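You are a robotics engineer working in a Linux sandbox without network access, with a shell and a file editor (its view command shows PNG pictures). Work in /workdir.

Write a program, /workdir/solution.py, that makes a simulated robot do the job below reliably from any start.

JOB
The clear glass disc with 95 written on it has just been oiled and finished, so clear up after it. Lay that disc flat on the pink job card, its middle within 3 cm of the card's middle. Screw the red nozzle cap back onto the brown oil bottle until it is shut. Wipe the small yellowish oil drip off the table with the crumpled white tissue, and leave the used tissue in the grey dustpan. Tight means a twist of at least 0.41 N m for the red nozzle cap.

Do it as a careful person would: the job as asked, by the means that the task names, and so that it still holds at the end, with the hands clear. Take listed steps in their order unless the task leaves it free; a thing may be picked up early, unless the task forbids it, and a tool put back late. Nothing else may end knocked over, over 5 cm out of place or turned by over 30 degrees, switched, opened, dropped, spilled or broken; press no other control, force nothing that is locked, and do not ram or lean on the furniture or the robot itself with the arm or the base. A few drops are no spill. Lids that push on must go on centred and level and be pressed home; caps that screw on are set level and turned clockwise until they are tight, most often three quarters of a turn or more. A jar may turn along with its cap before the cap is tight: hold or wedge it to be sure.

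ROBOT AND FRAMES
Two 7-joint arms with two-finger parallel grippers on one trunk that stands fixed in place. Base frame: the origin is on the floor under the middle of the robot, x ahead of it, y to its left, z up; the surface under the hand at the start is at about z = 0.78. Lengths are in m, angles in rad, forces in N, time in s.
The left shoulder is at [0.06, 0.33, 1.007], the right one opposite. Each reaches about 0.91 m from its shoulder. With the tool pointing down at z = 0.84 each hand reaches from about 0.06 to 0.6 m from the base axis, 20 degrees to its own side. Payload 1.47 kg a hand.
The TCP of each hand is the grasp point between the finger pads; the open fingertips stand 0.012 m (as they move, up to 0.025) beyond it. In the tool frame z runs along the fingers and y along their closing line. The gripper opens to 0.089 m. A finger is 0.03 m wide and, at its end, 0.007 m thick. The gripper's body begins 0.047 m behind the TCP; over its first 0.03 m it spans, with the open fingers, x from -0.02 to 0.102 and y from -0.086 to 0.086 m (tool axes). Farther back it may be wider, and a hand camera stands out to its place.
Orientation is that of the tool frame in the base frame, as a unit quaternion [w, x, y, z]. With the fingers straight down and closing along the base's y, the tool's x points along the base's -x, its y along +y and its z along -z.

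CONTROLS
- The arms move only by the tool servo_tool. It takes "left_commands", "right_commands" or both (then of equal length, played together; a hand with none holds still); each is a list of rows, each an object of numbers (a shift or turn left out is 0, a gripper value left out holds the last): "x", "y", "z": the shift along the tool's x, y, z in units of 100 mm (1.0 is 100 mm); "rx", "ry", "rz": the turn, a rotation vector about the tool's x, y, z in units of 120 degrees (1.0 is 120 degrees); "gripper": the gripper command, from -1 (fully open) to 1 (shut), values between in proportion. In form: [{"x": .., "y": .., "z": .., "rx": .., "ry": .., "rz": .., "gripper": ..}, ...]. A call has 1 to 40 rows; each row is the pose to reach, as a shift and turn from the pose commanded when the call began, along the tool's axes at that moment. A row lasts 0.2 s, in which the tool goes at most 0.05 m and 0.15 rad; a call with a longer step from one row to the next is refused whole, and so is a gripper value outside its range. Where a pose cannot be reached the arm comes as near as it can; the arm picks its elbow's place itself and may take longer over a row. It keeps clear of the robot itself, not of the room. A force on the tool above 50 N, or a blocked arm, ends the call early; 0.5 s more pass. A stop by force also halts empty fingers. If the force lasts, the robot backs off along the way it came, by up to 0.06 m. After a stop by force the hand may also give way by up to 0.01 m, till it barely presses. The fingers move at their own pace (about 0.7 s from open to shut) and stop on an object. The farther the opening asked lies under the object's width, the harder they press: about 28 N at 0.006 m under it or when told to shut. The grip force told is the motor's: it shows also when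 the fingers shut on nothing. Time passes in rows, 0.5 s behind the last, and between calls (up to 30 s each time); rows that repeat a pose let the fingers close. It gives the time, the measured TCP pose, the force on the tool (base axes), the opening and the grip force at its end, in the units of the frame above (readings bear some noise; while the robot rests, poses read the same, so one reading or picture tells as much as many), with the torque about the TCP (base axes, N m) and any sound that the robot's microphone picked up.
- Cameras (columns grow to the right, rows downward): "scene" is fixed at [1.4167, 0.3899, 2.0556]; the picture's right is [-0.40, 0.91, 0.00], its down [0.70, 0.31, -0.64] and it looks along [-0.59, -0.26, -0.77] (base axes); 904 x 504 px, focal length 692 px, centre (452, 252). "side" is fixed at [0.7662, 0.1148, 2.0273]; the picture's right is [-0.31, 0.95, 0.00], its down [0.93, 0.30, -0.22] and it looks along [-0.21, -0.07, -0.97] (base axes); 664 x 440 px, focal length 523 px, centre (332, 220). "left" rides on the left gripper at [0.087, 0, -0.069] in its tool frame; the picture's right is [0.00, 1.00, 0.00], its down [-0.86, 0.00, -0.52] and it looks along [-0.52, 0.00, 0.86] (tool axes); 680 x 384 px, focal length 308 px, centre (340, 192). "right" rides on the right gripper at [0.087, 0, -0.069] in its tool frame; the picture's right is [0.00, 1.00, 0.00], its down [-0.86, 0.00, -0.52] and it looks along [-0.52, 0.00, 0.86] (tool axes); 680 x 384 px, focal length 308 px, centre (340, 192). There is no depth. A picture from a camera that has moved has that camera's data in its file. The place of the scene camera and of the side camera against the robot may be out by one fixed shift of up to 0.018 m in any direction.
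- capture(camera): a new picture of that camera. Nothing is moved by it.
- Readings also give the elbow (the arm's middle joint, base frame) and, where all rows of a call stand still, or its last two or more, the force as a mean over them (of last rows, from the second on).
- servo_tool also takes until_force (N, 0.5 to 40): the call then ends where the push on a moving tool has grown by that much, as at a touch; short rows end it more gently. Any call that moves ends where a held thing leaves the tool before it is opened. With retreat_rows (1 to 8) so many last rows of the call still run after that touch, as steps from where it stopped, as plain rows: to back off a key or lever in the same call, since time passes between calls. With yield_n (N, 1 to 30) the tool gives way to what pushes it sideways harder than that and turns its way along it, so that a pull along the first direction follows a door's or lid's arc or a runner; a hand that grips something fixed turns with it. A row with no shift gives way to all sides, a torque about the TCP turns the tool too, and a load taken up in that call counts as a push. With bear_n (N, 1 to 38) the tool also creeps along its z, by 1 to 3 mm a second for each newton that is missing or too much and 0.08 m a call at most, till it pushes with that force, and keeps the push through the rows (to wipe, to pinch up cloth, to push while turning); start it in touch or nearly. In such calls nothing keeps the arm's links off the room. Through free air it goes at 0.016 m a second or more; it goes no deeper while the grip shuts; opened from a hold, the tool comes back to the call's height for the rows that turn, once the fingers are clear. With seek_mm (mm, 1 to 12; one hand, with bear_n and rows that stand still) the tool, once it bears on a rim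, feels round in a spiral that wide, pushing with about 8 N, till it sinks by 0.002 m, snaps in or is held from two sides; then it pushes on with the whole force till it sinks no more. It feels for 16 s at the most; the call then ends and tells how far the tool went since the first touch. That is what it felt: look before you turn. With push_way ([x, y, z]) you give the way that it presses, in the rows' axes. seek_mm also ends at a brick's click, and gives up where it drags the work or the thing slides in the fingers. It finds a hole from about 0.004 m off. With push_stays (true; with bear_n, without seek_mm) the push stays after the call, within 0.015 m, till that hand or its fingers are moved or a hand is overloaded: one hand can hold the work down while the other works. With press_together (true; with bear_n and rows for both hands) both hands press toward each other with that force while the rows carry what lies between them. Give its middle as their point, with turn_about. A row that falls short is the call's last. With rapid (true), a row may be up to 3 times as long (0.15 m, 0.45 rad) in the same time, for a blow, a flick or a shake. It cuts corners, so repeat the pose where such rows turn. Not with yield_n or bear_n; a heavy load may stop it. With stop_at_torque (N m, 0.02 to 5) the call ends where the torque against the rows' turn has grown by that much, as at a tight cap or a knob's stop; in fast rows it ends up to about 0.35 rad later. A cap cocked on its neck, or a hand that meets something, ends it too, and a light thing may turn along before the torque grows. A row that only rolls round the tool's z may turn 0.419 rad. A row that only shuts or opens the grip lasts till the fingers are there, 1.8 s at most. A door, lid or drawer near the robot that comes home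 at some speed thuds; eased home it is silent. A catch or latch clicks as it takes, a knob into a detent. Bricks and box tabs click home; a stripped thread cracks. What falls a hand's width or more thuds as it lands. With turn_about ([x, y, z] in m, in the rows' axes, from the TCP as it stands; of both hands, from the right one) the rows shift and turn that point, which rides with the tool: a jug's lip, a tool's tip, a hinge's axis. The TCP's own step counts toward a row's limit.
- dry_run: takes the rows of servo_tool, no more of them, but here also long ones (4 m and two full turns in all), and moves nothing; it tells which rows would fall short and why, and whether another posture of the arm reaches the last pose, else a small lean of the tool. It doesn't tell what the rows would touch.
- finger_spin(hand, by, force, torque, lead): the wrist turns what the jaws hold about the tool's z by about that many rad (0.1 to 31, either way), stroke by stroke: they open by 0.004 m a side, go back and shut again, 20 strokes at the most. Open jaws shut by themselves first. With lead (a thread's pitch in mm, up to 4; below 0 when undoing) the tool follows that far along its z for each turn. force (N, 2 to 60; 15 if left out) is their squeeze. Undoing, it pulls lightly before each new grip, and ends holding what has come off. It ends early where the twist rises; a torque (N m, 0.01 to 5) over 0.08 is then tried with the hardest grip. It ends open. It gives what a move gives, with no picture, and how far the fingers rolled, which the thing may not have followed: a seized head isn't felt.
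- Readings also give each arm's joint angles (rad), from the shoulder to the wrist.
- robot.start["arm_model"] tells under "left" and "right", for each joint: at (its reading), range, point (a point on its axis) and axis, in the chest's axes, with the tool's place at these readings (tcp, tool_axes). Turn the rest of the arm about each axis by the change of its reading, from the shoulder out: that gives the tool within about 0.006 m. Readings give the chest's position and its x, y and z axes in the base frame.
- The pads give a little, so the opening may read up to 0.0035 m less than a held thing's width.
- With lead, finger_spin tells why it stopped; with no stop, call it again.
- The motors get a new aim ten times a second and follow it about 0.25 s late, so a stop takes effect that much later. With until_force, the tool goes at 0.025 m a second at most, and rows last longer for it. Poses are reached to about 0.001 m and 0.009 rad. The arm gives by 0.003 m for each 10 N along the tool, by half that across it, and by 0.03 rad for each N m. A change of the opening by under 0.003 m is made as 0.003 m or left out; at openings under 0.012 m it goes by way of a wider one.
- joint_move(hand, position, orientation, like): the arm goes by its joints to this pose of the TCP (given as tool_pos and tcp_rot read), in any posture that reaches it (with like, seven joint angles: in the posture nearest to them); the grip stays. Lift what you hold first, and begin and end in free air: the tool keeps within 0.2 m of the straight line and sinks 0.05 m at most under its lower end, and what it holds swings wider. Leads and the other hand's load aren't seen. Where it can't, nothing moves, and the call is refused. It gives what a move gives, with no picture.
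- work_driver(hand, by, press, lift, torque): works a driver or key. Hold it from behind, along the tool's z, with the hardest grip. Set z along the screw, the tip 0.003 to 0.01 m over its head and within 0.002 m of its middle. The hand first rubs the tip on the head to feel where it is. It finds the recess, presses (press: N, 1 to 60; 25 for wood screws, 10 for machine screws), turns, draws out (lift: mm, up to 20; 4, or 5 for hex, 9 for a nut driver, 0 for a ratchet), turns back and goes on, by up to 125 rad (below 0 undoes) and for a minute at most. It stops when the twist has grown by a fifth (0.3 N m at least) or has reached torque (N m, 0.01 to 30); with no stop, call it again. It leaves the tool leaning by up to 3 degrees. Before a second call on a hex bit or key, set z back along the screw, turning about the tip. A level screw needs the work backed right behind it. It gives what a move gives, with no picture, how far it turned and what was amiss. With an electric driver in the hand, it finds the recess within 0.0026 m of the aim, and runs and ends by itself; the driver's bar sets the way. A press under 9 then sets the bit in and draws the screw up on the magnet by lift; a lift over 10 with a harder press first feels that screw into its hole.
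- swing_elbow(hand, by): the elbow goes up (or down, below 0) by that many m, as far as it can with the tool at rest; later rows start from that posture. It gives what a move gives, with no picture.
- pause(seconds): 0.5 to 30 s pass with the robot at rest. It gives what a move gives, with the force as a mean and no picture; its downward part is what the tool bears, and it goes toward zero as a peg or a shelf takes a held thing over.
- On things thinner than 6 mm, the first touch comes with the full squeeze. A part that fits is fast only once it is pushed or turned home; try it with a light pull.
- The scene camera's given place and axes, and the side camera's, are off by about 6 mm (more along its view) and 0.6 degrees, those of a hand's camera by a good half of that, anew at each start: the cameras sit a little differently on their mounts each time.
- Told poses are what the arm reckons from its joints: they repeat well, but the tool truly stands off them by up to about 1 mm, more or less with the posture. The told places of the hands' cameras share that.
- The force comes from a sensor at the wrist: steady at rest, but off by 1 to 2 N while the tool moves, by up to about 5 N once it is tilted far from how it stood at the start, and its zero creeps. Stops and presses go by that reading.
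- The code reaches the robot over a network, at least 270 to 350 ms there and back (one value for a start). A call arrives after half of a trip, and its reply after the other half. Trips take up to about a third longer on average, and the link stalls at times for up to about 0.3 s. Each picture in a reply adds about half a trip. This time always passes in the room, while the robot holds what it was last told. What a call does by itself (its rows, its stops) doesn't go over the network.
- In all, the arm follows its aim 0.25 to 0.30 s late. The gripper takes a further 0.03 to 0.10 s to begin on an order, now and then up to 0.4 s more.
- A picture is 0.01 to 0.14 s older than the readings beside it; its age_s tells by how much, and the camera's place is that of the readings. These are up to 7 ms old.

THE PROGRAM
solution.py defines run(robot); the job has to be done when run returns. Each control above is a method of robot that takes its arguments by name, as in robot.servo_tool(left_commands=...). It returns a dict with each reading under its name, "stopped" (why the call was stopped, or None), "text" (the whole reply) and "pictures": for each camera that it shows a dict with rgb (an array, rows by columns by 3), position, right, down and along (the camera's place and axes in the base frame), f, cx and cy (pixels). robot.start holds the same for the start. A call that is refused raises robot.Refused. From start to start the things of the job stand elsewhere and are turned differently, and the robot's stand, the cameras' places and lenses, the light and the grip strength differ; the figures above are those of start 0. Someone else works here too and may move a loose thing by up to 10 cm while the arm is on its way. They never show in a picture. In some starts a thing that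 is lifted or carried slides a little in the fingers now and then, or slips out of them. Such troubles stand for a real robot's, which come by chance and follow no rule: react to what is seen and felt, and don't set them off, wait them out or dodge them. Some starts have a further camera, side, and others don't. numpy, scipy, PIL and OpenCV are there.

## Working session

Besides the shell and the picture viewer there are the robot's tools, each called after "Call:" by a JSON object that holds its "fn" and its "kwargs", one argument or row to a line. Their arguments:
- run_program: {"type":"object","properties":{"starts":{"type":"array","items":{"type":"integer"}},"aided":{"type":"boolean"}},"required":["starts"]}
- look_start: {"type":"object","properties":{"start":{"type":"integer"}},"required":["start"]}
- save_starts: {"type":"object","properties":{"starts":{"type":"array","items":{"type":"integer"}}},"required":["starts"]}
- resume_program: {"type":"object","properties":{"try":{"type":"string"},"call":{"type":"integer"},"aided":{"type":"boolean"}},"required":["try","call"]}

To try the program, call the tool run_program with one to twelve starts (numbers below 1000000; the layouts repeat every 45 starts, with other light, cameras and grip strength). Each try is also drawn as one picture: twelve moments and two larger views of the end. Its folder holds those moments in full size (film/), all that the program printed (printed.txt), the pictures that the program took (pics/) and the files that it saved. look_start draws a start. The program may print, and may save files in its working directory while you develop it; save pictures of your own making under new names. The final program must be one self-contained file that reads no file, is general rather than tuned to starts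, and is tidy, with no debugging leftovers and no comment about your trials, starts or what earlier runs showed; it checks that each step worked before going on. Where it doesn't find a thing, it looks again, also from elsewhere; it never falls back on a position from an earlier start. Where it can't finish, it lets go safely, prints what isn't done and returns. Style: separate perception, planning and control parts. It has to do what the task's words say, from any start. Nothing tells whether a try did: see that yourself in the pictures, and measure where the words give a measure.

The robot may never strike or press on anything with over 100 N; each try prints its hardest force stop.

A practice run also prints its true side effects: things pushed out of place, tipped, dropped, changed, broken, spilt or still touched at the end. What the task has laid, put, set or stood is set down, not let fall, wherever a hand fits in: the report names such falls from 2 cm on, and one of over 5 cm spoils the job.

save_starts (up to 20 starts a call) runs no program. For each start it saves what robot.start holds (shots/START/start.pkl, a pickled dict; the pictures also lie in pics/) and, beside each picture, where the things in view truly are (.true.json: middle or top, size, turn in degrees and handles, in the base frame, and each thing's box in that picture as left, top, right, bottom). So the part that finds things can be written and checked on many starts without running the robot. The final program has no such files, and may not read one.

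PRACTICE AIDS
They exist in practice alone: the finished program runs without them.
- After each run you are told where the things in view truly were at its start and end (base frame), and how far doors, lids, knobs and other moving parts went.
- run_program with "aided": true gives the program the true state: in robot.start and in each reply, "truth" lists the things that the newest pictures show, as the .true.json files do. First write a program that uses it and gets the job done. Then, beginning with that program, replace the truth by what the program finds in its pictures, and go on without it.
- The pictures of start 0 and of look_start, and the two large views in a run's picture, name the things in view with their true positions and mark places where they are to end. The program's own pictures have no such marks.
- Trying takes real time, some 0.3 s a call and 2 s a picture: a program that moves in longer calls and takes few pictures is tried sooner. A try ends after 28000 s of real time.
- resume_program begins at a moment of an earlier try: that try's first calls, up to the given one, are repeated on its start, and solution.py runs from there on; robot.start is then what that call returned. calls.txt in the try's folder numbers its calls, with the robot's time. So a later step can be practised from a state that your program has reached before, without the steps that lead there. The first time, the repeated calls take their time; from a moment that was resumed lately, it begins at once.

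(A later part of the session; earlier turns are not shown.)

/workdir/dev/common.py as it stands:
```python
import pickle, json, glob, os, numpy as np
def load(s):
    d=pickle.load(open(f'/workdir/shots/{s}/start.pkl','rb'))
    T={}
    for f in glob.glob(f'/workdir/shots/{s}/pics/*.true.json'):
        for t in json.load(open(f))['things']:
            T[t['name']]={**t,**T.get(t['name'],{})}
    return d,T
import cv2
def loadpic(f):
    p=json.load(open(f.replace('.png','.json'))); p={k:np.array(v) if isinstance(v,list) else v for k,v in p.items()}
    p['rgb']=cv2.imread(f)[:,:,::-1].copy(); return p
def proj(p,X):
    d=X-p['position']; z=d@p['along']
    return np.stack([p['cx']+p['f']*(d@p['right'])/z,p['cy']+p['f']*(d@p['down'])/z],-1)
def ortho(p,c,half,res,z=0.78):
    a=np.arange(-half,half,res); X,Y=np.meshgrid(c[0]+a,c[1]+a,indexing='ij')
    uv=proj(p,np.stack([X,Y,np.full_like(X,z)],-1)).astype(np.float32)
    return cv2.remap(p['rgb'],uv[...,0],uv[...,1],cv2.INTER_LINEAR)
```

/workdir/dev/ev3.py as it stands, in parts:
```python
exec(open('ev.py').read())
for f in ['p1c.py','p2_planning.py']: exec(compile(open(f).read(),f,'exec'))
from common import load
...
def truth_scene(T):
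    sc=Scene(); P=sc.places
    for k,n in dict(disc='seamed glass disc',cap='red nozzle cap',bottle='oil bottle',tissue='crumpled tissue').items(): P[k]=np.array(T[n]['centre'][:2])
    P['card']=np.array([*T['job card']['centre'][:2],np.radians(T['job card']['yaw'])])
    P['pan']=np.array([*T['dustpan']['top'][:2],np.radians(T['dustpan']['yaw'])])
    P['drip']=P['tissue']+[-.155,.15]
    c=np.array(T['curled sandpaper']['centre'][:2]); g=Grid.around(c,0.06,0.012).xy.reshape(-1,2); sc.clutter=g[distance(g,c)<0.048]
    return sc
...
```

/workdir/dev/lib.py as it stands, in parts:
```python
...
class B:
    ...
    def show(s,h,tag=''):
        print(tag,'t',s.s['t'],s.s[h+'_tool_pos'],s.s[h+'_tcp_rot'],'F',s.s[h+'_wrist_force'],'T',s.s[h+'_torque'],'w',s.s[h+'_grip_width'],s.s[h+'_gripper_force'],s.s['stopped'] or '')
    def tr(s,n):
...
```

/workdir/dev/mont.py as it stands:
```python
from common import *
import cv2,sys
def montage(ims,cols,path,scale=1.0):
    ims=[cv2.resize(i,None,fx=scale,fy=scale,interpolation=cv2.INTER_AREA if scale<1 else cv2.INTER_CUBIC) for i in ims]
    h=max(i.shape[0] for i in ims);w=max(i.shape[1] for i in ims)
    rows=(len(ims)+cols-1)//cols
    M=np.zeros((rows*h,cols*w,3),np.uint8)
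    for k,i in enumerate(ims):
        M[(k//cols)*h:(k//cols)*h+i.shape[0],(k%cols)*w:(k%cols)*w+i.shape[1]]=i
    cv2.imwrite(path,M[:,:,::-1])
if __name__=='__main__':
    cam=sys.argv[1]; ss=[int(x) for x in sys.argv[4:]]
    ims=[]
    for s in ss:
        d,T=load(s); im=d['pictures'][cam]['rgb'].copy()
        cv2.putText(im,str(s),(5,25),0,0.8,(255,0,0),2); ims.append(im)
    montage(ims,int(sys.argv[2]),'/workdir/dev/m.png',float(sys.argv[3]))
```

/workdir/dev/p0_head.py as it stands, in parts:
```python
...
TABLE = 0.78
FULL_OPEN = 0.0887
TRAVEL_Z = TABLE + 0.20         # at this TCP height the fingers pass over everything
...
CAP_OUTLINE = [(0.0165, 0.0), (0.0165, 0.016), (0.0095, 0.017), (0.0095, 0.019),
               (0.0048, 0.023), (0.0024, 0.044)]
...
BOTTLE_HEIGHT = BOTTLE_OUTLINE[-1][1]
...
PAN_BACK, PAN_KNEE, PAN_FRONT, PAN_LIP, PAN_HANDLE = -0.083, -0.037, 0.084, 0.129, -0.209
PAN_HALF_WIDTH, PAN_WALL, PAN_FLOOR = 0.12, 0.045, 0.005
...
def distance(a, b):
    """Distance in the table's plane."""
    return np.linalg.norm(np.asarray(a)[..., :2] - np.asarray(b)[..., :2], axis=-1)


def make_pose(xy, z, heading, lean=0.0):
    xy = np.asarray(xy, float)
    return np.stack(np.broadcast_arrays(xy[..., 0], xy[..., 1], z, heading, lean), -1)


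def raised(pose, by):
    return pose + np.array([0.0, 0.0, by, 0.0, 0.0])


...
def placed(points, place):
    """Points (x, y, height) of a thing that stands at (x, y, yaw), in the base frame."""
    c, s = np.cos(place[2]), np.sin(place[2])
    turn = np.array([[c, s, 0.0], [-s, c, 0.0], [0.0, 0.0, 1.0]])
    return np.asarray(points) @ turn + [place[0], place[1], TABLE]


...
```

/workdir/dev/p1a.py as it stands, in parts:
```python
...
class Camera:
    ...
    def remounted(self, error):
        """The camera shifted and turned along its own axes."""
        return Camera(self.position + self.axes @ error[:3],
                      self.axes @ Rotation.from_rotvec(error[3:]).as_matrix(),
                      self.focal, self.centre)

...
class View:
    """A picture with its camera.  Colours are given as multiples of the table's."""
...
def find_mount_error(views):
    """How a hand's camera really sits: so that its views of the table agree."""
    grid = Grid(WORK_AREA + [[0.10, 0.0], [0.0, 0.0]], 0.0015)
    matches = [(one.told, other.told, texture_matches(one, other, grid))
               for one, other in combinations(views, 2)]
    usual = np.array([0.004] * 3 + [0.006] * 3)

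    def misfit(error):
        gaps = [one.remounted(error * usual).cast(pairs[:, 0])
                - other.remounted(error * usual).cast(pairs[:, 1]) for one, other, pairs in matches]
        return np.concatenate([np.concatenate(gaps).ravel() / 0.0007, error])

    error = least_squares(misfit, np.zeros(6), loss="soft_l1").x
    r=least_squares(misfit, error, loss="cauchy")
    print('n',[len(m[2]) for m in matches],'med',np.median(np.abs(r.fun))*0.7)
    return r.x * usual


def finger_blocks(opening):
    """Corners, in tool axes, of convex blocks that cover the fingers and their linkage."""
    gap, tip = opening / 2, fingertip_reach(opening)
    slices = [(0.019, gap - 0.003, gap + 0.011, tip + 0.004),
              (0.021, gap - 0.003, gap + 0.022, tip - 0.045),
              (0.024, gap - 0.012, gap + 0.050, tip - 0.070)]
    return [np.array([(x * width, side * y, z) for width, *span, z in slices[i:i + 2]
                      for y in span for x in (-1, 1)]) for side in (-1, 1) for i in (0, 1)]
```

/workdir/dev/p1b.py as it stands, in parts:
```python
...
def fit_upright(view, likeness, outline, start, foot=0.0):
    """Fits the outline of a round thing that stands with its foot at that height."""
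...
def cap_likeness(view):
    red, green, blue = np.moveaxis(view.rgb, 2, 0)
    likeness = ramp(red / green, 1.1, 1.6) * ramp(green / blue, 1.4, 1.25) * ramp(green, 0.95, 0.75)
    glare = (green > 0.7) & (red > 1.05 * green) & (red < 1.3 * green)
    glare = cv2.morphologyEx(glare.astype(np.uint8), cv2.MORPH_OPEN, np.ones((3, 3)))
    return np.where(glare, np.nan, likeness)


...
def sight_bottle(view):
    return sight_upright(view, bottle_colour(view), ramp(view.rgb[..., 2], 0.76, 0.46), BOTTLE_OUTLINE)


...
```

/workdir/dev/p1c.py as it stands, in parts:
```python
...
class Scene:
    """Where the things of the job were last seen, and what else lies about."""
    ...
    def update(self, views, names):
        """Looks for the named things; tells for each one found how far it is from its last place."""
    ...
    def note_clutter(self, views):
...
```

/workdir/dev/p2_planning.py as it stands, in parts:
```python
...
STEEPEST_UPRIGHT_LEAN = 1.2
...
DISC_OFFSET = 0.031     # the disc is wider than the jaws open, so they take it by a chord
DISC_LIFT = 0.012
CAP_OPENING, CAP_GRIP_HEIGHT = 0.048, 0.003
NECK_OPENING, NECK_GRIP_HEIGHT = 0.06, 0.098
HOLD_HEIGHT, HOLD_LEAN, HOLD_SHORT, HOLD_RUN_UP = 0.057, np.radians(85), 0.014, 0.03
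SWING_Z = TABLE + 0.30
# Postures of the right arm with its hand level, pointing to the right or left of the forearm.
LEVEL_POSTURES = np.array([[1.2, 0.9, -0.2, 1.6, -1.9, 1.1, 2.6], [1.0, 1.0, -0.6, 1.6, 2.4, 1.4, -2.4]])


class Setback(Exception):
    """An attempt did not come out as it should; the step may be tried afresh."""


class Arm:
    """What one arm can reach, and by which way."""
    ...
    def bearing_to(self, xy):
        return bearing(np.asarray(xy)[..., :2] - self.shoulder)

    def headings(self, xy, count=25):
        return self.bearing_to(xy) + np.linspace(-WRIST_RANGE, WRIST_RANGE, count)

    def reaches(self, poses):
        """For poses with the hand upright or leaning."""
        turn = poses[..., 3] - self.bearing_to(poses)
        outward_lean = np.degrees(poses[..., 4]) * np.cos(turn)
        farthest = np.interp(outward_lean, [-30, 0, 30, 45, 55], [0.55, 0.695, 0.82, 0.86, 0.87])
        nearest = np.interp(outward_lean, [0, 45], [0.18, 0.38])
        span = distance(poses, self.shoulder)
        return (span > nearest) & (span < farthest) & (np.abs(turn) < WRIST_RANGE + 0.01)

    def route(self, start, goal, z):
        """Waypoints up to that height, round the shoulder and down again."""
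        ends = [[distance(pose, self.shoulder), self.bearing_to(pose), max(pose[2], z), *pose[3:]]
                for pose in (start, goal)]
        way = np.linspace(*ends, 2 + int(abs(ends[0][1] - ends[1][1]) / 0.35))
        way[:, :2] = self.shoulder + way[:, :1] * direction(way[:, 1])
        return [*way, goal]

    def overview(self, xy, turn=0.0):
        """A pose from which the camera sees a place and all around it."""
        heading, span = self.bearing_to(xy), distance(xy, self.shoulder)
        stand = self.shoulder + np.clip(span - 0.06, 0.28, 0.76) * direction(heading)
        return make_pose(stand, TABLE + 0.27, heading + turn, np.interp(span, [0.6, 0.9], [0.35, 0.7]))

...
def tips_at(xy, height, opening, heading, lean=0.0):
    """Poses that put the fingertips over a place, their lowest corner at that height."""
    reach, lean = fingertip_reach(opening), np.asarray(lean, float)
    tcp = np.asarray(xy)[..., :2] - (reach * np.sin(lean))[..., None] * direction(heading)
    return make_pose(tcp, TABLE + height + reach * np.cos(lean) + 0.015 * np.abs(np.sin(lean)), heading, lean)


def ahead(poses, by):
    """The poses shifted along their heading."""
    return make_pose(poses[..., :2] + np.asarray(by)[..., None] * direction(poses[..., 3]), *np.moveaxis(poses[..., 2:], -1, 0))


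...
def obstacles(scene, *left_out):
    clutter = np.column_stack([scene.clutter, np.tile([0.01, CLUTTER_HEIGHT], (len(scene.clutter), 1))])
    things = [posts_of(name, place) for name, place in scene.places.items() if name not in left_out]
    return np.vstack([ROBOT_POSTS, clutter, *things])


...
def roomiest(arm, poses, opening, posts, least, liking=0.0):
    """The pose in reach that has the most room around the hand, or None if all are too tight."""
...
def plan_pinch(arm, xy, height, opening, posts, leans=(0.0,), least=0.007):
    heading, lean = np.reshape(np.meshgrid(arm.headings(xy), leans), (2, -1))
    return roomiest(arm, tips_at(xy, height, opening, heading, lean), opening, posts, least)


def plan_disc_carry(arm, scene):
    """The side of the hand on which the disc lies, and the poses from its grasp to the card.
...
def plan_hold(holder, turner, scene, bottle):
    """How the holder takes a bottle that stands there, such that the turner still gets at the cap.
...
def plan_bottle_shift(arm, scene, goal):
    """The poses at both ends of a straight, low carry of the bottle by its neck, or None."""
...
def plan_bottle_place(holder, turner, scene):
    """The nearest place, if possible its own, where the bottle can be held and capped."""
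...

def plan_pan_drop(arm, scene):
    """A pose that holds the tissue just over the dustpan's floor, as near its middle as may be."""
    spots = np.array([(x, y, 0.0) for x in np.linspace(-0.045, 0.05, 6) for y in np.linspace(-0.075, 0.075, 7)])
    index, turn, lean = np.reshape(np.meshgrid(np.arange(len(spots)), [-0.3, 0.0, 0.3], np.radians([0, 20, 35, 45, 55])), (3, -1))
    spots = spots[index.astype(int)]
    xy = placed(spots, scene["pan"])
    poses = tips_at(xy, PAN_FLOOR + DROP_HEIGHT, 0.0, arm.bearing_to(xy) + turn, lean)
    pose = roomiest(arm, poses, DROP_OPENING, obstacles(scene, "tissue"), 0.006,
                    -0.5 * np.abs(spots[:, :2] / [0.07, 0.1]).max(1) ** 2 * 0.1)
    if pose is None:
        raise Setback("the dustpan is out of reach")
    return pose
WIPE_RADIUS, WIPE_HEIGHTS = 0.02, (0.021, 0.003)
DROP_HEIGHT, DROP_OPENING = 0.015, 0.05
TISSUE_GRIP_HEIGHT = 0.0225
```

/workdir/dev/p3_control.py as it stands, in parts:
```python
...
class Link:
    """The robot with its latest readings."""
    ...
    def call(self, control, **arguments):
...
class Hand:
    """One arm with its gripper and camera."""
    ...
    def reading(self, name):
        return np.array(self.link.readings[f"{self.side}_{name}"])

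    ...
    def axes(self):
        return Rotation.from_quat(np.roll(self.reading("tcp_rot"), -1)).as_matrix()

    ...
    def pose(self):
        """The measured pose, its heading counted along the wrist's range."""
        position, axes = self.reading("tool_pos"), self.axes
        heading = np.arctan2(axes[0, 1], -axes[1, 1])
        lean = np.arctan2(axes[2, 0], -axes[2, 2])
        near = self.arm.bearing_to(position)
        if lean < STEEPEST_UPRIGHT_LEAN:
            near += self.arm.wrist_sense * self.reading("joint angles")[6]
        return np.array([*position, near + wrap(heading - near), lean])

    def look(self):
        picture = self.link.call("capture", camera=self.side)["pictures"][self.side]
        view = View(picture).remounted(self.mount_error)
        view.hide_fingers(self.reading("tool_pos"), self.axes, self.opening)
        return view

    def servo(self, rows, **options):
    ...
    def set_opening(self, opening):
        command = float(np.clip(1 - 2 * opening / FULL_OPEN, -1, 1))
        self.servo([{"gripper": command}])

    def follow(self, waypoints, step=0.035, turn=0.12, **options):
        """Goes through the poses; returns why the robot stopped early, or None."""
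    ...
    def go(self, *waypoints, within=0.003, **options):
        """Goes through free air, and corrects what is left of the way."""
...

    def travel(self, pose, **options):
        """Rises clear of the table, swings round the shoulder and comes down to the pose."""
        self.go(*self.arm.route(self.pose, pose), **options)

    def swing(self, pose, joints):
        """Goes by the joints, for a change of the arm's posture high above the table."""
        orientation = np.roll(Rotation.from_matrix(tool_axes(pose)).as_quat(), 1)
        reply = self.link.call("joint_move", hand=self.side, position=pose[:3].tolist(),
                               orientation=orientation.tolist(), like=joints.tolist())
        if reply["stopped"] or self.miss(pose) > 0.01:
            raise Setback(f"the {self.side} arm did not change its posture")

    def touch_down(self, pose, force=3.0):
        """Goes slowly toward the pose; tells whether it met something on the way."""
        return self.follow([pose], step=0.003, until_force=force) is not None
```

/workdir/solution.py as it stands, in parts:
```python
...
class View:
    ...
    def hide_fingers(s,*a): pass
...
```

```bash
cd /workdir/dev && python3 - <<'EOF'
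s=open('p2_planning.py').read()
a=s.index('def plan_pan_drop'); 
s=s[:a]+'''def plan_pan_drop(arm, scene):
    """A pose that holds the tissue just over the dustpan's floor, as near its middle as may be."""
    x, y, height, turn, lean = np.reshape(np.meshgrid(
        np.linspace(-0.048, 0.048, 9), np.linspace(-0.075, 0.075, 7), [0.015, 0.025, 0.035],
        [-0.25, 0.0, 0.25], np.radians([0, 20, 33, 45, 53])), (5, -1))
    xy = placed(np.column_stack([x, y, 0 * x]), scene["pan"])
    poses = tips_at(xy, PAN_FLOOR + height, 0.0, arm.bearing_to(xy) + turn, lean)
    off_middle = np.maximum(np.abs(x) / PAN_FRONT, np.abs(y) / PAN_HALF_WIDTH)
    pose = roomiest(arm, poses, DROP_OPENING, obstacles(scene, "tissue"), 0.005,
                    -0.06 * off_middle ** 2 - height - 0.3 * np.maximum(distance(poses, arm.shoulder) - 0.83, 0))
    if pose is None:
        raise Setback("the dustpan is out of reach")
    return pose
'''
s=s.replace('''SWING_Z = TABLE + 0.30
''','''SWING_Z = TABLE + 0.30
TISSUE_GRIP_HEIGHT = 0.0225
WIPE_RADIUS, WIPE_HEIGHTS = 0.02, (0.021, 0.003)
DROP_OPENING = 0.05
''').replace("[0.55, 0.695, 0.82, 0.86, 0.87]","[0.55, 0.695, 0.825, 0.868, 0.878]")
open('p2_planning.py','w').write(s)
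s=open('p3_control.py').read()
s=s.replace('''class Setback(Exception):
    """An attempt did not come out as it should; the step may be tried afresh."""


''','')
s=s.replace('self.arm.wrist_sense','self.arm.outward')
s=s.replace('''    def look(self):
        picture = self.link.call("capture", camera=self.side)["pictures"][self.side]
        view = View(picture).remounted(self.mount_error)
        view.hide_fingers(self.reading("tool_pos"), self.axes, self.opening)
        return view
''','''    def blocks(self):
        return [self.reading("tool_pos") + block @ self.axes.T for block in finger_blocks(self.opening)]

    def look(self, hidden=()):
        picture = self.link.call("capture", camera=self.side)["pictures"][self.side]
        return View(picture, self.mount_error, [*self.blocks(), *hidden])
''')
s=s.replace('''    def travel(self, pose, **options):
        """Rises clear of the table, swings round the shoulder and comes down to the pose."""
        self.go(*self.arm.route(self.pose, pose), **options)
''','''    def travel(self, pose, z=TRAVEL_Z, **options):
        """Rises clear of the table, swings round the shoulder and comes down to the pose."""
        self.go(*self.arm.route(self.pose, pose, z), **options)
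''')
open('p3_control.py','w').write(s)
s=open('p1a.py').read()
s=s.replace('''    error = least_squares(misfit, np.zeros(6), loss="soft_l1").x
    r=least_squares(misfit, error, loss="cauchy")
    print('n',[len(m[2]) for m in matches],'med',np.median(np.abs(r.fun))*0.7)
    return r.x * usual
''','''    rough = least_squares(misfit, np.zeros(6), loss="soft_l1").x
    return least_squares(misfit, rough, loss="cauchy").x * usual
''').replace("gap + 0.050, tip - 0.070","gap + 0.042, tip - 0.070")
open('p1a.py','w').write(s)
EOF
python3 ev3.py | cut -d'|' -f4 | paste -sd' ' | sed 's/pan r//g'
cat > p4_job.py <<'EOF'


# ======================================================================================
# The job
# ======================================================================================

ATTEMPTS = 4
LOOKOUT_Z = TABLE + 0.30
# Lookouts of the left hand as (x, y, heading, lean), angles in degrees; the right's mirror them.
LOOKOUTS = [(0.34, 0.20, -150, 20), (0.42, 0.28, -75, 20), (0.56, 0.22, 0, 35)]
FURTHER_LOOKOUTS = [(0.76, 0.22, -10, 40), (0.30, 0.42, 60, 20), (0.30, 0.10, -90, 20),
                    (0.50, 0.00, -60, 25), (0.60, 0.45, 10, 25), (0.74, 0.05, -30, 40)]
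PARKING = (0.30, 0.52, 10, 0)


class Job:
    """The steps of the job.  Each looks afresh before it acts and checks what came of it."""

    def __init__(self, robot):
        self.link = Link(robot)
        self.left, self.right = Hand(self.link, "left"), Hand(self.link, "right")
        self.scene = Scene()
        self.lying = ["disc", "card", "cap", "bottle", "tissue", "drip"]
        self.bottle_home = None

    # ---- Finding things ----

    @staticmethod
    def station(hand, spot):
        x, y, heading, lean = spot
        return make_pose((x, hand.arm.outward * y), LOOKOUT_Z, hand.arm.outward * np.radians(heading), np.radians(lean))

    def park(self, hand):
        hand.travel(self.station(hand, PARKING), within=0.02)

    def survey(self):
        """Looks the table over with both hands, and learns from that how their cameras sit."""
        views = []
        for hand, spots in ((self.right, LOOKOUTS + FURTHER_LOOKOUTS[:1]), (self.left, LOOKOUTS)):
            own = [hand.look()]
            hand.set_opening(0.0)
            for spot in spots:
                hand.travel(self.station(hand, spot), within=0.02)
                own.append(hand.look())
            hand.mount_error = find_mount_error(own)
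            for view in own:
                view.camera = view.told.remounted(hand.mount_error)
            views += own
            if hand is self.right:
                self.park(hand)
        self.scene.update(views, [*self.lying, "pan"])
        self.scene.note_clutter(views)
        log('survey', {k: np.round(v, 3).tolist() for k, v in self.scene.places.items()}, len(self.scene.clutter))

    def observe(self, hand, name):
        """Takes a look; tells whether the thing showed in it and all lay as had been thought."""
        shifts = self.scene.update([hand.look()], {name, *self.lying})
        log('observe', name, {k: round(float(v) * 1000, 1) for k, v in shifts.items()}, np.round(self.scene.places.get(name, 0), 4))
        if name not in shifts:
            self.search(hand, name)
        return name in shifts and max(shifts.values()) < 0.012

    def search(self, hand, name):
        """Looks around the thing's last place, then from all lookouts, until it shows."""
        last = self.scene.places.pop(name, None)
        poses = [] if last is None else [hand.arm.overview(last[:2], turn) for turn in (0.0, -0.9, 0.9)]
        for pose in poses + [self.station(hand, spot) for spot in FURTHER_LOOKOUTS + LOOKOUTS]:
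            hand.travel(pose, z=LOOKOUT_Z, within=0.03)
            if name in self.scene.update([hand.look()], {name, *self.lying}):
                log('found', name, self.scene[name])
                return
        raise Setback(f"the {name} is nowhere to be seen")

    def need(self, hand, *names):
        for name in names:
            if name not in self.scene.places:
                self.search(hand, name)

    def close_in(self, hand, name, plan, opening, z=TRAVEL_Z):
        """Brings the open hand to just above its planned grasp, looking from afar and from near."""
        self.need(hand, name)
        hand.set_opening(opening)
        for _ in range(5):
            pose, planned_for = plan(), self.scene[name][:2]
            if pose is None:
                raise Setback(f"there is no room to take the {name}")
            hand.travel(make_pose(pose[:2], max(z, pose[2] + 0.1), *pose[3:]), z=z)
            if not self.observe(hand, name):
                continue
            hand.go(raised(pose + [*(self.scene[name][:2] - planned_for), 0, 0, 0], 0.055))
            if self.observe(hand, name):
                return pose + [*(self.scene[name][:2] - planned_for), 0, 0, 0]
        raise Setback(f"the {name} does not stay in one place")

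    # ---- The disc ----

    def disc_is_on_card(self):
        self.need(self.left, "card", "disc")
        self.left.travel(self.left.arm.overview(self.scene["card"][:2]), within=0.02)
        seen = self.scene.update([self.left.look()], self.lying)
        for name in {"card", "disc"} - set(seen):
            self.search(self.left, name)
        log('disc off card', distance(self.scene["disc"], self.scene["card"]))
        return distance(self.scene["disc"], self.scene["card"]) < 0.02

    def lay_disc(self):
        hand, scene = self.left, self.scene
        self.need(hand, "card")
        carry = {}

        def plan():
            carry["side"], carry["way"] = plan_disc_carry(hand.arm, scene)
            return ahead(raised(carry["way"][0], -DISC_LIFT), -carry["side"] * 0.009)

        pose = self.close_in(hand, "disc", plan, FULL_OPEN)
        side, way = carry["side"], carry["way"]
        hand.go(raised(pose, 0.012), within=0.0015)
        if not hand.touch_down(raised(pose, -0.008)) or hand.pose[2] > pose[2] + 0.005:
            raise Setback("the fingers did not come down beside the disc")
        pose[2] = hand.pose[2] + 0.0003
        hand.follow([ahead(pose, side * 0.014)], step=0.004)
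        hand.set_opening(0.07)
        log('disc grip', hand.opening, hand.pose)
        try:
            self.check_grip(hand, 0.084, FULL_OPEN + 0.002, "disc")
            way[:, 2] += pose[2] + DISC_LIFT - way[0, 2]
            hand.go(raised(hand.pose, DISC_LIFT), step=0.006)
            self.check_grip(hand, 0.084, FULL_OPEN + 0.002, "disc")
            hand.go(*way[1:], step=0.02, turn=0.08)
            self.check_grip(hand, 0.084, FULL_OPEN + 0.002, "disc")
        finally:
            if hand.opening > 0.084:
                hand.touch_down(make_pose(hand.pose[:2], pose[2] - 0.006, *hand.pose[3:]))
            hand.set_opening(FULL_OPEN)
            scene.places["disc"] = ahead(hand.pose, side * DISC_OFFSET)[:2]
            hand.follow([ahead(raised(hand.pose, 0.001), -side * 0.012)], step=0.004)
        if not self.disc_is_on_card():
            raise Setback("the disc does not lie on the card's middle")

    @staticmethod
    def check_grip(hand, narrowest, widest, name):
        if not narrowest < hand.opening < widest:
            raise Setback(f"the {name} is not in the {hand.side} hand")

    # ---- The cap ----

    def shift_bottle(self, goal):
        """Carries the bottle by its neck, just over the table, without turning it."""
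        hand, ends = self.left, []

        def plan():
            ends[:] = plan_bottle_shift(hand.arm, self.scene, goal) or [None]
            return ends[0]

        hand.go(self.close_in(hand, "bottle", plan, NECK_OPENING), step=0.015, within=0.0015)
        hand.set_opening(0.0)
        log('neck', hand.opening)
        try:
            self.check_grip(hand, 0.018, 0.04, "bottle")
            hand.go(raised(hand.pose, 0.005), step=0.003)
            hand.go(raised(ends[1], 0.005), step=0.012)
            self.check_grip(hand, 0.018, 0.04, "bottle")
            self.scene.places["bottle"] = goal
        finally:
            hand.touch_down(raised(hand.pose, -0.012))
            hand.set_opening(NECK_OPENING)
            hand.go(raised(hand.pose, 0.07))

    def look_over(self, hand, name):
        """Looks at a thing from above until it is seen where it was thought to be."""
        self.need(hand, name)
        for _ in range(4):
            hand.travel(hand.arm.overview(self.scene[name][:2]), within=0.02)
            if self.observe(hand, name):
                return
        raise Setback(f"the {name} does not stay in one place")

    def hold_bottle(self):
        """The right hand takes the bottle from the side; gives the posts that stand for its arm."""
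        hand, scene = self.right, self.scene
        plan = plan_hold(hand.arm, self.left.arm, scene, scene["bottle"])
        if plan is None:
            raise Setback("there is no room to hold the bottle")
        pose, joints, posts = plan
        log('hold', pose, joints)
        self.park(self.left)
        hand.set_opening(FULL_OPEN)
        run_up = ahead(pose, -HOLD_RUN_UP)
        hand.swing(make_pose(run_up[:2], SWING_Z, *pose[3:]), joints)
        planned_for = scene["bottle"]
        for stop in (raised(run_up, 0.11), run_up):
            hand.go(stop, step=0.025)
            log('holder', hand.reading("joint angles"), hand.reading("wrist_force"))
            seen = list(sight_bottle(hand.look()))
            log('holder sees', [(np.round((s.place - planned_for) * 1000, 1), round(s.quality, 2)) for s in seen])
        hand.go(pose, step=0.012, within=0.0015)
        hand.set_opening(0.0)
        log('held', hand.opening, hand.pose, hand.reading("wrist_force"))
        self.check_grip(hand, 0.043, 0.055, "bottle")
        return posts

    def release_bottle(self):
        hand = self.right
        if hand.pose[4] > STEEPEST_UPRIGHT_LEAN:
            hand.set_opening(FULL_OPEN)
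            back = ahead(hand.pose, -HOLD_RUN_UP)
            hand.follow([back, make_pose(back[:2], SWING_Z, *back[3:])], step=0.025)
            hand.swing(self.station(hand, PARKING), self.parked_joints)

    def screw_cap_on(self):
        hand, scene = self.left, self.scene
        self.look_over(hand, "cap")
        self.look_over(hand, "bottle")
        place = plan_bottle_place(self.right.arm, hand.arm, scene)
        if distance(place, scene["bottle"]) > 0:
            if self.bottle_home is None:
                self.bottle_home = scene["bottle"]
            self.shift_bottle(place)
            self.look_over(hand, "bottle")
        self.parked_joints = self.right.reading("joint angles")
        try:
            holder = self.hold_bottle()
            bottle = scene["bottle"]
            self.lying.remove("bottle")
            safe = TABLE + 0.24
            hand.set_opening(CAP_OPENING)
            hand.travel(make_pose(bottle, safe, self.right.pose[3] - np.pi / 2 * np.sign(self.right.pose[3] - hand.arm.bearing_to(bottle))), z=safe)
            seen = list(sight_bottle(hand.look(self.right.blocks())))
            log('held bottle', [(np.round((s.place - bottle) * 1000, 1), round(s.quality, 2)) for s in seen], 'holder axis', np.round((ahead(self.right.pose, HOLD_SHORT)[:2] - bottle) * 1000, 1))
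            truth(self.link, 'oil bottle')
            pose = self.close_in(hand, "cap", lambda: plan_pinch(
                hand.arm, scene["cap"], CAP_GRIP_HEIGHT, CAP_OPENING, np.vstack([obstacles(scene, "cap"), holder])), CAP_OPENING, safe)
            hand.go(raised(pose, 0.006), step=0.02, within=0.001)
            if not hand.touch_down(raised(pose, -0.01)) or hand.pose[2] > pose[2] + 0.002:
                raise Setback("the fingers did not come down beside the cap")
            table = hand.pose[2]
            hand.go(raised(hand.pose, CAP_GRIP_HEIGHT + 0.001))
            hand.set_opening(0.0)
            self.check_grip(hand, 0.028, 0.037, "cap")
            grip = hand.pose[2] - TABLE
            log('cap grip', hand.opening, table, grip)
            heading = np.clip(pose[3], *hand.arm.headings(bottle, 2))
            above = make_pose(bottle, TABLE + grip + BOTTLE_HEIGHT + 0.012, heading)
            hand.travel(above, z=safe, step=0.025, within=0.001)
            self.check_grip(hand, 0.028, 0.037, "cap")
            view = hand.look()
            fit = fit_upright(view, cap_likeness(view), CAP_OUTLINE, hand.pose[:2], hand.pose[2] - TABLE - grip)
            log('cap in hand', np.round((fit.place - hand.pose[:2]) * 1000, 1), fit.quality, hand.pose)
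            self.right.look()
            truth(self.link, 'red nozzle cap', 'oil bottle')
            hand.touch_down(raised(above, -0.03), 4.0)
            log('cap set', hand.pose[2] - TABLE - grip, hand.reading("wrist_force"))
            self.right.look()
            reply = self.link.call("finger_spin", hand="left", by=15, force=20, torque=0.55, lead=3)
            log('spin', reply["stopped"], [l for l in reply["text"].split("\n") if 'roll' in l], hand.pose, hand.reading("joint angles"))
            self.right.look()
            truth(self.link, 'red nozzle cap', 'oil bottle')
            self.lying.remove("cap")
            del scene.places["cap"]
        finally:
            if "bottle" not in self.lying:
                self.lying.append("bottle")
            hand.set_opening(CAP_OPENING + 0.006)
            hand.travel(self.station(hand, PARKING), z=LOOKOUT_Z, within=0.02)
            self.release_bottle()

    def put_bottle_back(self):
        if self.bottle_home is not None:
            self.shift_bottle(self.bottle_home)
            self.park(self.left)


def log(*a):
    print(*a)


def truth(link, *names):
    for t in link.readings.get('truth', []):
        if t['name'] in names:
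            print('   truth', t['name'], t['centre'], t['tilt'])


def run(robot):
    np.set_printoptions(precision=4, suppress=True, linewidth=200)
    job = Job(robot)
    job.survey()
    for step in (job.lay_disc, job.screw_cap_on, job.put_bottle_back):
        for _ in range(2):
            try:
                step()
                break
            except Setback as setback:
                print(f"{step.__name__}: {setback}")
EOF
cat > build.sh <<'EOF'
cd /workdir/dev && cat p0_head.py p1a.py p1b.py p1c.py p2_planning.py p3_control.py p4_job.py > ../solution.py && python3 -c "import ast;ast.parse(open('/workdir/solution.py').read())"
EOF
sh build.sh; python3 -m pyflakes ../solution.py 2>&1 | head
```

```text
  0.82 lean 33 off 0.062 0.7s   0.83 lean 33 off 0.028 0.7s   0.83 lean 33 off 0.035 1.6s   0.82 lean 33 off 0.000 0.9s   0.85 lean 45 off 0.012 0.7s   0.80 lean 33 off 0.028 0.7s   0.83 lean 33 off 0.000 0.7s   0.83 lean 33 off 0.000 0.7s   0.82 lean 33 off 0.000 0.6s   0.83 lean 33 off 0.035 0.7s   0.78 lean 20 off 0.000 0.7s   0.76 lean 20 off 0.000 0.7s   0.82 lean 33 off 0.012 0.6s   0.71 lean 20 off 0.028 0.6s   0.76 lean 20 off 0.028 0.7s   0.87 lean 45 off 0.012 0.7s   0.77 lean 20 off 0.000 0.7s   0.86 lean 45 off 0.035 2.5s   0.85 lean 45 off 0.052 0.7s   0.78 lean 20 off 0.000 0.6s   0.84 lean 45 off 0.035 1.3s   0.81 lean 33 off 0.000 0.7s   0.77 lean 20 off 0.028 0.6s   0.75 lean 20 off 0.028 1.3s   0.79 lean 33 off 0.000 0.6s   0.87 lean 53 off 0.062 0.6s   0.82 lean 33 off 0.012 0.7s   0.69 lean  0 off 0.028 0.7s   0.82 lean 33 off 0.062 0.7s   0.77 lean 20 off 0.028 0.6s   0.82 lean 33 off 0.062 0.7s   0.81 lean 33 off 0.000 0.6s   0.76 lean 20 off 0.012 0.5s   0.83 lean 33 off 0.025 1.7s   0.85 lean 45 off 0.035 1.7s   0.78 lean 20 off 0.028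 0.9s   0.75 lean 20 off 0.000 2.7s   0.86 lean 45 off 0.000 0.6s   0.86 lean 45 off 0.062 0.6s   0.81 lean 33 off 0.000 0.5s   0.83 lean 33 off 0.012 0.5s   0.85 lean 45 off 0.062 0.8s   0.82 lean 33 off 0.000 0.7s   0.83 lean 33 off 0.012 0.7s   0.83 lean 33 off 0.052 0.6s
python3.13: No module named pyflakes
```

Call:
{"fn": "run_program", "kwargs": {
  "starts": [0,2,23,13],
  "aided": true
}}

```text
start 0: the program ran to its end; ended at 156 s after 71 calls; force stops 0; side effects: oil bottle is still touched; picture: runs/017_start0/film.png
truly, at the start (base frame, m): seamed glass disc middle [0.403, 0.028, 0.782], turned 143.0 degrees; job card middle [0.281, 0.427, 0.781], turned -5.0 degrees; oil bottle middle [0.713, 0.114, 0.834], turned -70.0 degrees; crumpled tissue middle [0.534, -0.35, 0.796], its own corners [[0.505, -0.325, 0.78], [0.511, -0.379, 0.792], [0.556, -0.37, 0.78], [0.56, -0.34, 0.79]], 26% lying open; dustpan top [0.941, -0.259, 0.785], turned -93.0 degrees; red nozzle cap middle [0.54, 0.24, 0.802], turned -90.0 degrees; curled sandpaper middle [0.621, -0.182, 0.801], its own corners [[0.658, -0.207, 0.83], [0.583, -0.16, 0.83], [0.592, -0.144, 0.81], [0.668, -0.19, 0.809]], 36% lying open
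truly, at the end (base frame, m): seamed glass disc middle [0.282, 0.426, 0.785], turned 146.0 degrees; job card middle [0.281, 0.427, 0.781], turned -5.0 degrees; oil bottle middle [0.716, 0.107, 0.834], turned -71.0 degrees; crumpled tissue middle [0.534, -0.35, 0.796], its own corners [[0.505, -0.325, 0.78], [0.511, -0.379, 0.792], [0.556, -0.37, 0.78], [0.56, -0.34, 0.79]], 26% lying open; dustpan top [0.941, -0.259, 0.785], turned -93.0 degrees; curled sandpaper middle [0.909, 0.106, 0.804], its own corners [[0.951, 0.152, 0.83], [0.869, 0.057, 0.83], [0.856, 0.069, 0.809], [0.938, 0.164, 0.809]], 32% lying open; red nozzle cap middle [0.54, 0.24, 0.802], turned -90.0 degrees; thread end middle [0.903, -0.019, 0.781]; curled sandpaper middle [0.621, -0.182, 0.801], its own corners [[0.658, -0.207, 0.83], [0.583, -0.16, 0.83], [0.592, -0.144, 0.81], [0.668, -0.19, 0.809]], 36% lying open; white string middle [1.116, 0.11, 0.781]; dustpan middle [0.943, -0.221, 0.812], turned -93.0 degrees
survey {'disc': [0.404, 0.028], 'card': [0.282, 0.426, 3.052], 'cap': [0.541, 0.24], 'bottle': [0.714, 0.114], 'tissue': [0.524, -0.345], 'drip': [0.381, -0.201], 'pan': [0.941, -0.26, 4.663]} 115
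observe disc {'disc': 0.4, 'cap': 1.4} [0.4043 0.0287]
observe disc {'disc': 1.1} [0.4048 0.0277]
disc grip 0.0887 [ 0.3829  0.0425  0.7934 -0.6113  0.0063]
disc off card 0.0010757626658250473
observe cap {'disc': 1.2, 'cap': 1.5} [0.5406 0.2402]
observe bottle {'cap': 0.6, 'bottle': 0.6} [0.7136 0.1137]
hold [0.6998 0.1114 0.837  0.1599 1.4835] [ 1.0385  0.4798 -0.3937  1.6047 -2.0458  0.5653  2.3701]
holder [ 1.009  0.675 -0.323  1.655 -2.229  0.73   2.67 ] [-0.4 -0.6 -0.3]
holder sees [(array([-5.6,  2.2]), np.float64(0.73))]
holder [ 0.979  0.904 -0.265  1.595 -2.286  0.864  2.813] [-1.  -0.4 -0.2]
holder sees [(array([-4.7,  2.3]), np.float64(0.9))]
held 0.0496 [0.7003 0.1111 0.837  0.16   1.483 ] [-0.9 -0.6  2.4]
screw_cap_on: the left hand did not get there: it fell short
observe cap {'cap': 0.5} [0.5408 0.2401]
observe bottle {'bottle': 3.8} [0.7148 0.11  ]
hold [0.701  0.1079 0.837  0.1553 1.4835] [ 1.0375  0.4766 -0.3968  1.6097 -2.0473  0.566   2.3723]
holder [ 1.005  0.677 -0.323  1.655 -2.229  0.735  2.672] [-0.3 -0.1  0. ]
holder sees [(array([-5.4,  2.5]), np.float64(0.72))]
holder [ 0.976  0.901 -0.265  1.602 -2.288  0.867  2.822] [-0.3 -0.1  0. ]
holder sees [(array([-4.1,  2.9]), np.float64(0.89))]
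held 0.0496 [0.7007 0.1072 0.8364 0.1564 1.4792] [-0.4 -0.9  0.2]
screw_cap_on: the left hand did not get there: it fell short

start 2: the program ran to its end; ended at 251 s after 120 calls; force stops 0; side effects: oil bottle is still touched; oil bottle/cap is still touched; picture: runs/017_start2/film.png
truly, at the start (base frame, m): seamed glass disc middle [0.325, 0.148, 0.782], turned 43.0 degrees; job card middle [0.308, 0.441, 0.781], turned -68.0 degrees; oil bottle middle [0.716, 0.292, 0.834], turned 46.0 degrees; crumpled tissue middle [0.534, -0.25, 0.796], its own corners [[0.505, -0.225, 0.78], [0.511, -0.279, 0.792], [0.556, -0.27, 0.78], [0.56, -0.24, 0.79]], 26% lying open; dustpan top [0.911, -0.146, 0.785], turned 172.0 degrees; curled sandpaper middle [0.621, -0.082, 0.801], its own corners [[0.658, -0.107, 0.83], [0.583, -0.06, 0.83], [0.592, -0.044, 0.81], [0.668, -0.09, 0.809]], 36% lying open; red nozzle cap middle [0.54, 0.34, 0.802], turned -90.0 degrees
truly, at the end (base frame, m): seamed glass disc middle [0.311, 0.44, 0.785], turned 41.0 degrees; job card middle [0.308, 0.441, 0.781], turned -68.0 degrees; oil bottle middle [0.7, 0.282, 0.838], turned 47.0 degrees; crumpled tissue middle [0.534, -0.25, 0.796], its own corners [[0.505, -0.225, 0.78], [0.511, -0.279, 0.792], [0.556, -0.27, 0.78], [0.56, -0.24, 0.79]], 26% lying open; dustpan top [0.911, -0.146, 0.785], turned 172.0 degrees; red nozzle cap middle [0.631, 0.27, 0.805], turned -23.0 degrees; curled sandpaper middle [0.909, 0.206, 0.804], its own corners [[0.951, 0.252, 0.83], [0.869, 0.157, 0.83], [0.856, 0.169, 0.809], [0.938, 0.263, 0.809]], 32% lying open; thread end middle [0.903, 0.081, 0.781]; curled sandpaper middle [0.621, -0.082, 0.801], its own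 corners [[0.658, -0.107, 0.83], [0.583, -0.06, 0.83], [0.592, -0.044, 0.81], [0.668, -0.09, 0.809]], 36% lying open; paint marker middle [0.76, 0.66, 0.789], turned -15.0 degrees; white string middle [1.116, 0.21, 0.781]
3, 0.148], 'card': [0.307, 0.441, 1.951], 'cap': [0.539, 0.34], 'bottle': [0.713, 0.291], 'tissue': [0.527, -0.25], 'drip': [0.377, -0.1], 'pan': [0.906, -0.144, 3.005]} 186
observe disc {'disc': 1.5} [0.323 0.147]
observe disc {'disc': 1.4} [0.3242 0.1463]
disc grip 0.0889 [ 0.3032  0.1622  0.7928 -0.6637 -0.0019]
lay_disc: the left hand did not get there: stopped in row 10 (left hand): the held thing left the tool; the commanded pose is now the measured one
observe disc {'disc': 34.8, 'card': 0.5} [0.3217 0.2646]
observe disc {'disc': 0.2, 'card': 0.1} [0.3218 0.2644]
observe disc {'disc': 1.6} [0.3234 0.264 ]
disc grip 0.0889 [ 0.2978  0.2691  0.793  -0.1743  0.0043]
disc off card 0.002722343748652531
observe cap {'disc': 1.3, 'cap': 0.5, 'card': 0.5} [0.5383 0.3394]
observe bottle {'bottle': 0.8, 'cap': 0.7} [0.7139 0.2911]
observe bottle {'bottle': 1.0, 'cap': 0.6} [0.7148 0.2905]
observe bottle {'bottle': 0.4, 'cap': 0.4} [0.715  0.2909]
neck 0.0244
observe bottle {'bottle': 8.5, 'cap': 0.5} [0.7029 0.2663]
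screw_cap_on: there is no room to hold the bottle
observe cap {'cap': 0.5} [0.5383 0.3392]
observe bottle {'bottle': 0.4, 'cap': 1.2} [0.7032 0.2666]
hold [0.6899 0.2624 0.837  0.3116 1.4835] [ 0.9553  0.7911 -0.1884  1.1176 -1.8555  0.5125  2.0941]
holder [ 0.981  0.96  -0.195  1.159 -2.096  0.62   2.431] [ 1.7 -1.1 -0.8]
holder sees [(array([-0. ,  0.7]), np.float64(0.79))]
holder [ 0.979  1.175 -0.183  1.072 -2.178  0.714  2.569] [ 1.9 -1.  -0.7]
holder sees [(array([0.8, 0.8]), np.float64(0.95))]
held 0.0504 [0.6901 0.2621 0.8362 0.311  1.4798] [ 1.9 -0.8 -0.5]
held bottle [(array([ 0.6, -1.4]), np.float64(0.53))] holder axis [ 0.1 -0.1]
   truth oil bottle [0.705, 0.266, 0.834] 0
observe cap {'disc': 0.8, 'cap': 1.2, 'card': 0.9} [0.539  0.3394]
observe cap {'cap': 0.5} [0.5391 0.3399]
cap grip 0.0328 0.8033 0.026599999999999957
cap in hand [-1.2  0.3] 0.8889468764264419 [0.7027 0.2663 0.9266 0.9183 0.0054]
   truth oil bottle [0.705, 0.266, 0.834] 0
   truth red nozzle cap [0.703, 0.267, 0.923] 0
cap set 0.10770000000000002 [ 0.1 -0.2  0.6]
spin the grip shut on nothing ['fingers rolled: 4.014'] [ 0.7027  0.2663  0.9123  0.038  -0.006 ] [ 0.038  0.672  0.091  1.25  -0.058  1.229  0.168]
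   truth oil bottle [0.705, 0.266, 0.834] 0
   truth red nozzle cap [0.66, 0.265, 0.861] 62
screw_cap_on: the left hand did not get there: it fell short
observe bottle {'bottle': 1.3} [0.7038 0.2655]
observe bottle {'bottle': 0.1} [0.7038 0.2654]
neck 0.0244

start 23: the program ran to its end; ended at 189 s after 74 calls; force stops 0; side effects: none; picture: runs/017_start23/film.png
truly, at the start (base frame, m): seamed glass disc middle [0.379, -0.029, 0.782], turned 44.0 degrees; job card middle [0.332, 0.305, 0.781], turned 131.0 degrees; oil bottle middle [0.441, 0.123, 0.834], turned -80.0 degrees; crumpled tissue middle [0.484, -0.35, 0.796], its own corners [[0.455, -0.325, 0.78], [0.461, -0.379, 0.792], [0.506, -0.37, 0.78], [0.51, -0.34, 0.79]], 26% lying open; dustpan top [0.823, -0.2, 0.785], turned 70.0 degrees; red nozzle cap middle [0.49, 0.24, 0.802], turned -90.0 degrees; curled sandpaper middle [0.571, -0.182, 0.801], its own corners [[0.608, -0.207, 0.83], [0.533, -0.16, 0.83], [0.542, -0.144, 0.81], [0.618, -0.19, 0.809]], 36% lying open
truly, at the end (base frame, m): seamed glass disc middle [0.332, 0.307, 0.785], turned 28.0 degrees; job card middle [0.332, 0.305, 0.781], turned 131.0 degrees; oil bottle middle [0.441, 0.124, 0.834], turned -78.0 degrees; crumpled tissue middle [0.484, -0.35, 0.796], its own corners [[0.455, -0.325, 0.78], [0.461, -0.379, 0.792], [0.506, -0.37, 0.78], [0.51, -0.34, 0.79]], 26% lying open; dustpan top [0.823, -0.2, 0.785], turned 70.0 degrees; half grindstone middle [0.601, -0.635, 0.796], turned -90.0 degrees
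survey {'disc': [0.38, -0.027], 'card': [0.332, 0.307, 2.285], 'cap': [0.491, 0.242], 'bottle': [0.441, 0.125], 'tissue': [0.474, -0.345], 'drip': [0.329, -0.2], 'pan': [0.823, -0.196, 1.224]} 143
observe disc {'bottle': 0.8, 'disc': 1.3} [ 0.3799 -0.0279]
observe disc {'disc': 1.2} [ 0.3796 -0.0291]
disc grip 0.0888 [ 0.366  -0.0504  0.7931 -2.141   0.0035]
disc off card 0.00270301639650913
observe cap {'bottle': 0.1, 'disc': 0.6, 'card': 0.3, 'cap': 0.4} [0.4912 0.2418]
observe bottle {'drip': 2.2, 'disc': 1.0, 'bottle': 0.2, 'cap': 0.8, 'card': 0.6} [0.4424 0.1245]
hold [0.4285 0.1233 0.837  0.086  1.4835] [ 1.444   0.0484 -0.1468  2.1825 -1.7205  1.2299  2.2416]
holder [ 1.262  0.321  0.052  2.218 -1.827  1.319  2.557] [0.6 0.5 0.1]
holder sees [(array([-3.8, -1.7]), np.float64(0.78))]
holder [ 1.292  0.616  0.035  2.133 -1.857  1.377  2.758] [0.6 0.7 0. ]
holder sees [(array([-3.5, -1.4]), np.float64(0.94))]
held 0.0499 [0.4291 0.123  0.8371 0.085  1.4801] [0.1 1.2 0.4]
held bottle [] holder axis [ 0.7 -0.3]
   truth oil bottle [0.441, 0.124, 0.834] 0
observe cap {'disc': 1.3, 'card': 1.4, 'cap': 1.1} [0.4909 0.2418]
observe cap {'cap': 0.3} [0.4911 0.2416]
cap grip 0.0323 0.8031 0.02739999999999998
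cap in hand [ 9.6 -0.2] 0.839108935089314 [ 0.4422  0.1237  0.9271 -0.2003 -0.0042]
   truth oil bottle [0.441, 0.124, 0.834] 0
   truth red nozzle cap [0.441, 0.124, 0.915] 0
cap set 0.10550000000000004 [-0.3 -0.1 -0.1]
spin the twist at the wrist rose to the torque asked for ['fingers rolled: 4.346'] [ 0.4425  0.1239  0.9108 -0.6808  0.0114] [-0.152 -0.066  0.635  2.274  0.054  0.913 -0.229]
   truth oil bottle [0.441, 0.124, 0.834] 0
   truth red nozzle cap [0.441, 0.124, 0.898] 0

start 13: the program ran to its end; ended at 241 s after 100 calls; force stops 0; side effects: none; picture: runs/017_start13/film.png
truly, at the start (base frame, m): seamed glass disc middle [0.423, -0.099, 0.782], turned 175.0 degrees; job card middle [0.381, 0.305, 0.781], turned -61.0 degrees; oil bottle middle [0.63, 0.182, 0.834], turned -117.0 degrees; crumpled tissue middle [0.484, -0.35, 0.796], its own corners [[0.455, -0.325, 0.78], [0.461, -0.379, 0.792], [0.506, -0.37, 0.78], [0.51, -0.34, 0.79]], 26% lying open; dustpan top [0.774, -0.137, 0.786], turned 87.0 degrees; red nozzle cap middle [0.49, 0.24, 0.802], turned -90.0 degrees; curled sandpaper middle [0.571, -0.182, 0.801], its own corners [[0.608, -0.207, 0.83], [0.533, -0.16, 0.83], [0.542, -0.144, 0.81], [0.617, -0.19, 0.809]], 36% lying open
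truly, at the end (base frame, m): seamed glass disc middle [0.38, 0.305, 0.785], turned 173.0 degrees; job card middle [0.381, 0.305, 0.781], turned -61.0 degrees; oil bottle middle [0.631, 0.182, 0.834], turned -127.0 degrees; crumpled tissue middle [0.484, -0.35, 0.796], its own corners [[0.455, -0.325, 0.78], [0.461, -0.379, 0.792], [0.506, -0.37, 0.78], [0.51, -0.34, 0.79]], 26% lying open; dustpan top [0.774, -0.137, 0.786], turned 87.0 degrees; half grindstone middle [0.601, -0.635, 0.796], turned -90.0 degrees
survey {'disc': [0.423, -0.097], 'card': [0.38, 0.305, 2.086], 'cap': [0.488, 0.24], 'bottle': [0.627, 0.183], 'tissue': [0.475, -0.346], 'drip': [0.33, -0.201], 'pan': [0.775, -0.133, 1.528]} 140
observe disc {'drip': 3.6, 'disc': 2.9, 'cap': 0.8} [ 0.4211 -0.0985]
observe disc {'disc': 1.5} [ 0.422  -0.0997]
disc grip 0.0889 [ 0.4055 -0.0804  0.7931 -0.8476  0.0006]
disc off card 0.0011541385760064922
observe cap {'disc': 0.3, 'cap': 0.2, 'card': 0.1} [0.4883 0.2403]
observe bottle {'bottle': 1.0, 'disc': 0.2, 'cap': 0.4, 'card': 0.3} [0.6281 0.1821]
observe bottle {'bottle': 0.4, 'disc': 1.5, 'cap': 0.6, 'card': 1.4} [0.6285 0.182 ]
observe bottle {'bottle': 0.2, 'disc': 0.4, 'cap': 0.2, 'card': 0.6} [0.6284 0.1818]
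neck 0.0246
observe bottle {'bottle': 1.1, 'disc': 1.4, 'cap': 0.5, 'card': 1.8} [0.6448 0.2131]
hold [0.6395 0.2001 0.837  1.1849 1.4835] [ 1.1641  0.5721 -0.7199  1.6257  2.2676  0.8959 -2.1083]
holder [ 1.058  0.757 -0.599  1.679  2.461  1.047 -2.339] [-0.6 -0.4  0.1]
holder sees [(array([ 1.6, -1.8]), np.float64(0.78))]
holder [ 1.     0.983 -0.534  1.62   2.606  1.159 -2.459] [-0.4 -0.4  0.4]
holder sees [(array([ 1.7, -1.7]), np.float64(0.95))]
held 0.0503 [0.6389 0.2008 0.8369 1.1862 1.4853] [-0.3 -0.6  0.3]
held bottle [] holder axis [-0.6  0.7]
   truth oil bottle [0.644, 0.214, 0.834] 0
observe cap {'disc': 0.4, 'cap': 0.6, 'card': 0.3} [0.488  0.2401]
observe cap {'cap': 0.6} [0.4886 0.24  ]
cap grip 0.0324 0.8029 0.027100000000000013
cap in hand [0.  0.4] 0.857038541653498 [0.6455 0.2126 0.9267 0.2366 0.0042]
   truth oil bottle [0.644, 0.214, 0.834] 0
   truth red nozzle cap [0.647, 0.213, 0.922] 0
cap set 0.1078 [-0.5 -0.5  0.4]
spin the twist at the wrist rose to the torque asked for ['fingers rolled: 8.186'] [ 0.6436  0.2125  0.9121 -0.9944  0.0003] [ 0.021  0.482  0.218  1.564 -0.105  1.115 -0.733]
   truth oil bottle [0.644, 0.211, 0.834] 0
   truth red nozzle cap [0.644, 0.211, 0.898] 0
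observe bottle {'bottle': 4.3, 'disc': 0.7, 'card': 1.1} [0.641 0.211]
observe bottle {'bottle': 0.5, 'disc': 0.3, 'card': 0.5} [0.6406 0.211 ]
neck 0.0324
```

```bash
cd /workdir/dev && ls ../runs/017_start23/pics/*.png | tail -12 | xargs -n1 basename | paste -sd' '; python3 - <<'EOF'
import glob,cv2
from mont import montage
ims=[]
for r,a,b in (('017_start23',-9,None),):
    fs=sorted(glob.glob(f'/workdir/runs/{r}/pics/*.png'))[a:b]
    for f in fs:
        im=cv2.imread(f)[:,:,::-1].copy(); cv2.putText(im,r[4:]+' '+f.split('/')[-1][:-4],(5,25),0,0.8,(255,0,0),2); ims.append(im)
montage(ims,3,'m.png',0.75)
EOF
```

```text
049_left.png 051_left.png 054_left.png 061_right.png 063_right.png 070_left.png 073_left.png 076_left.png 083_left.png 084_right.png 087_right.png 090_right.png
```

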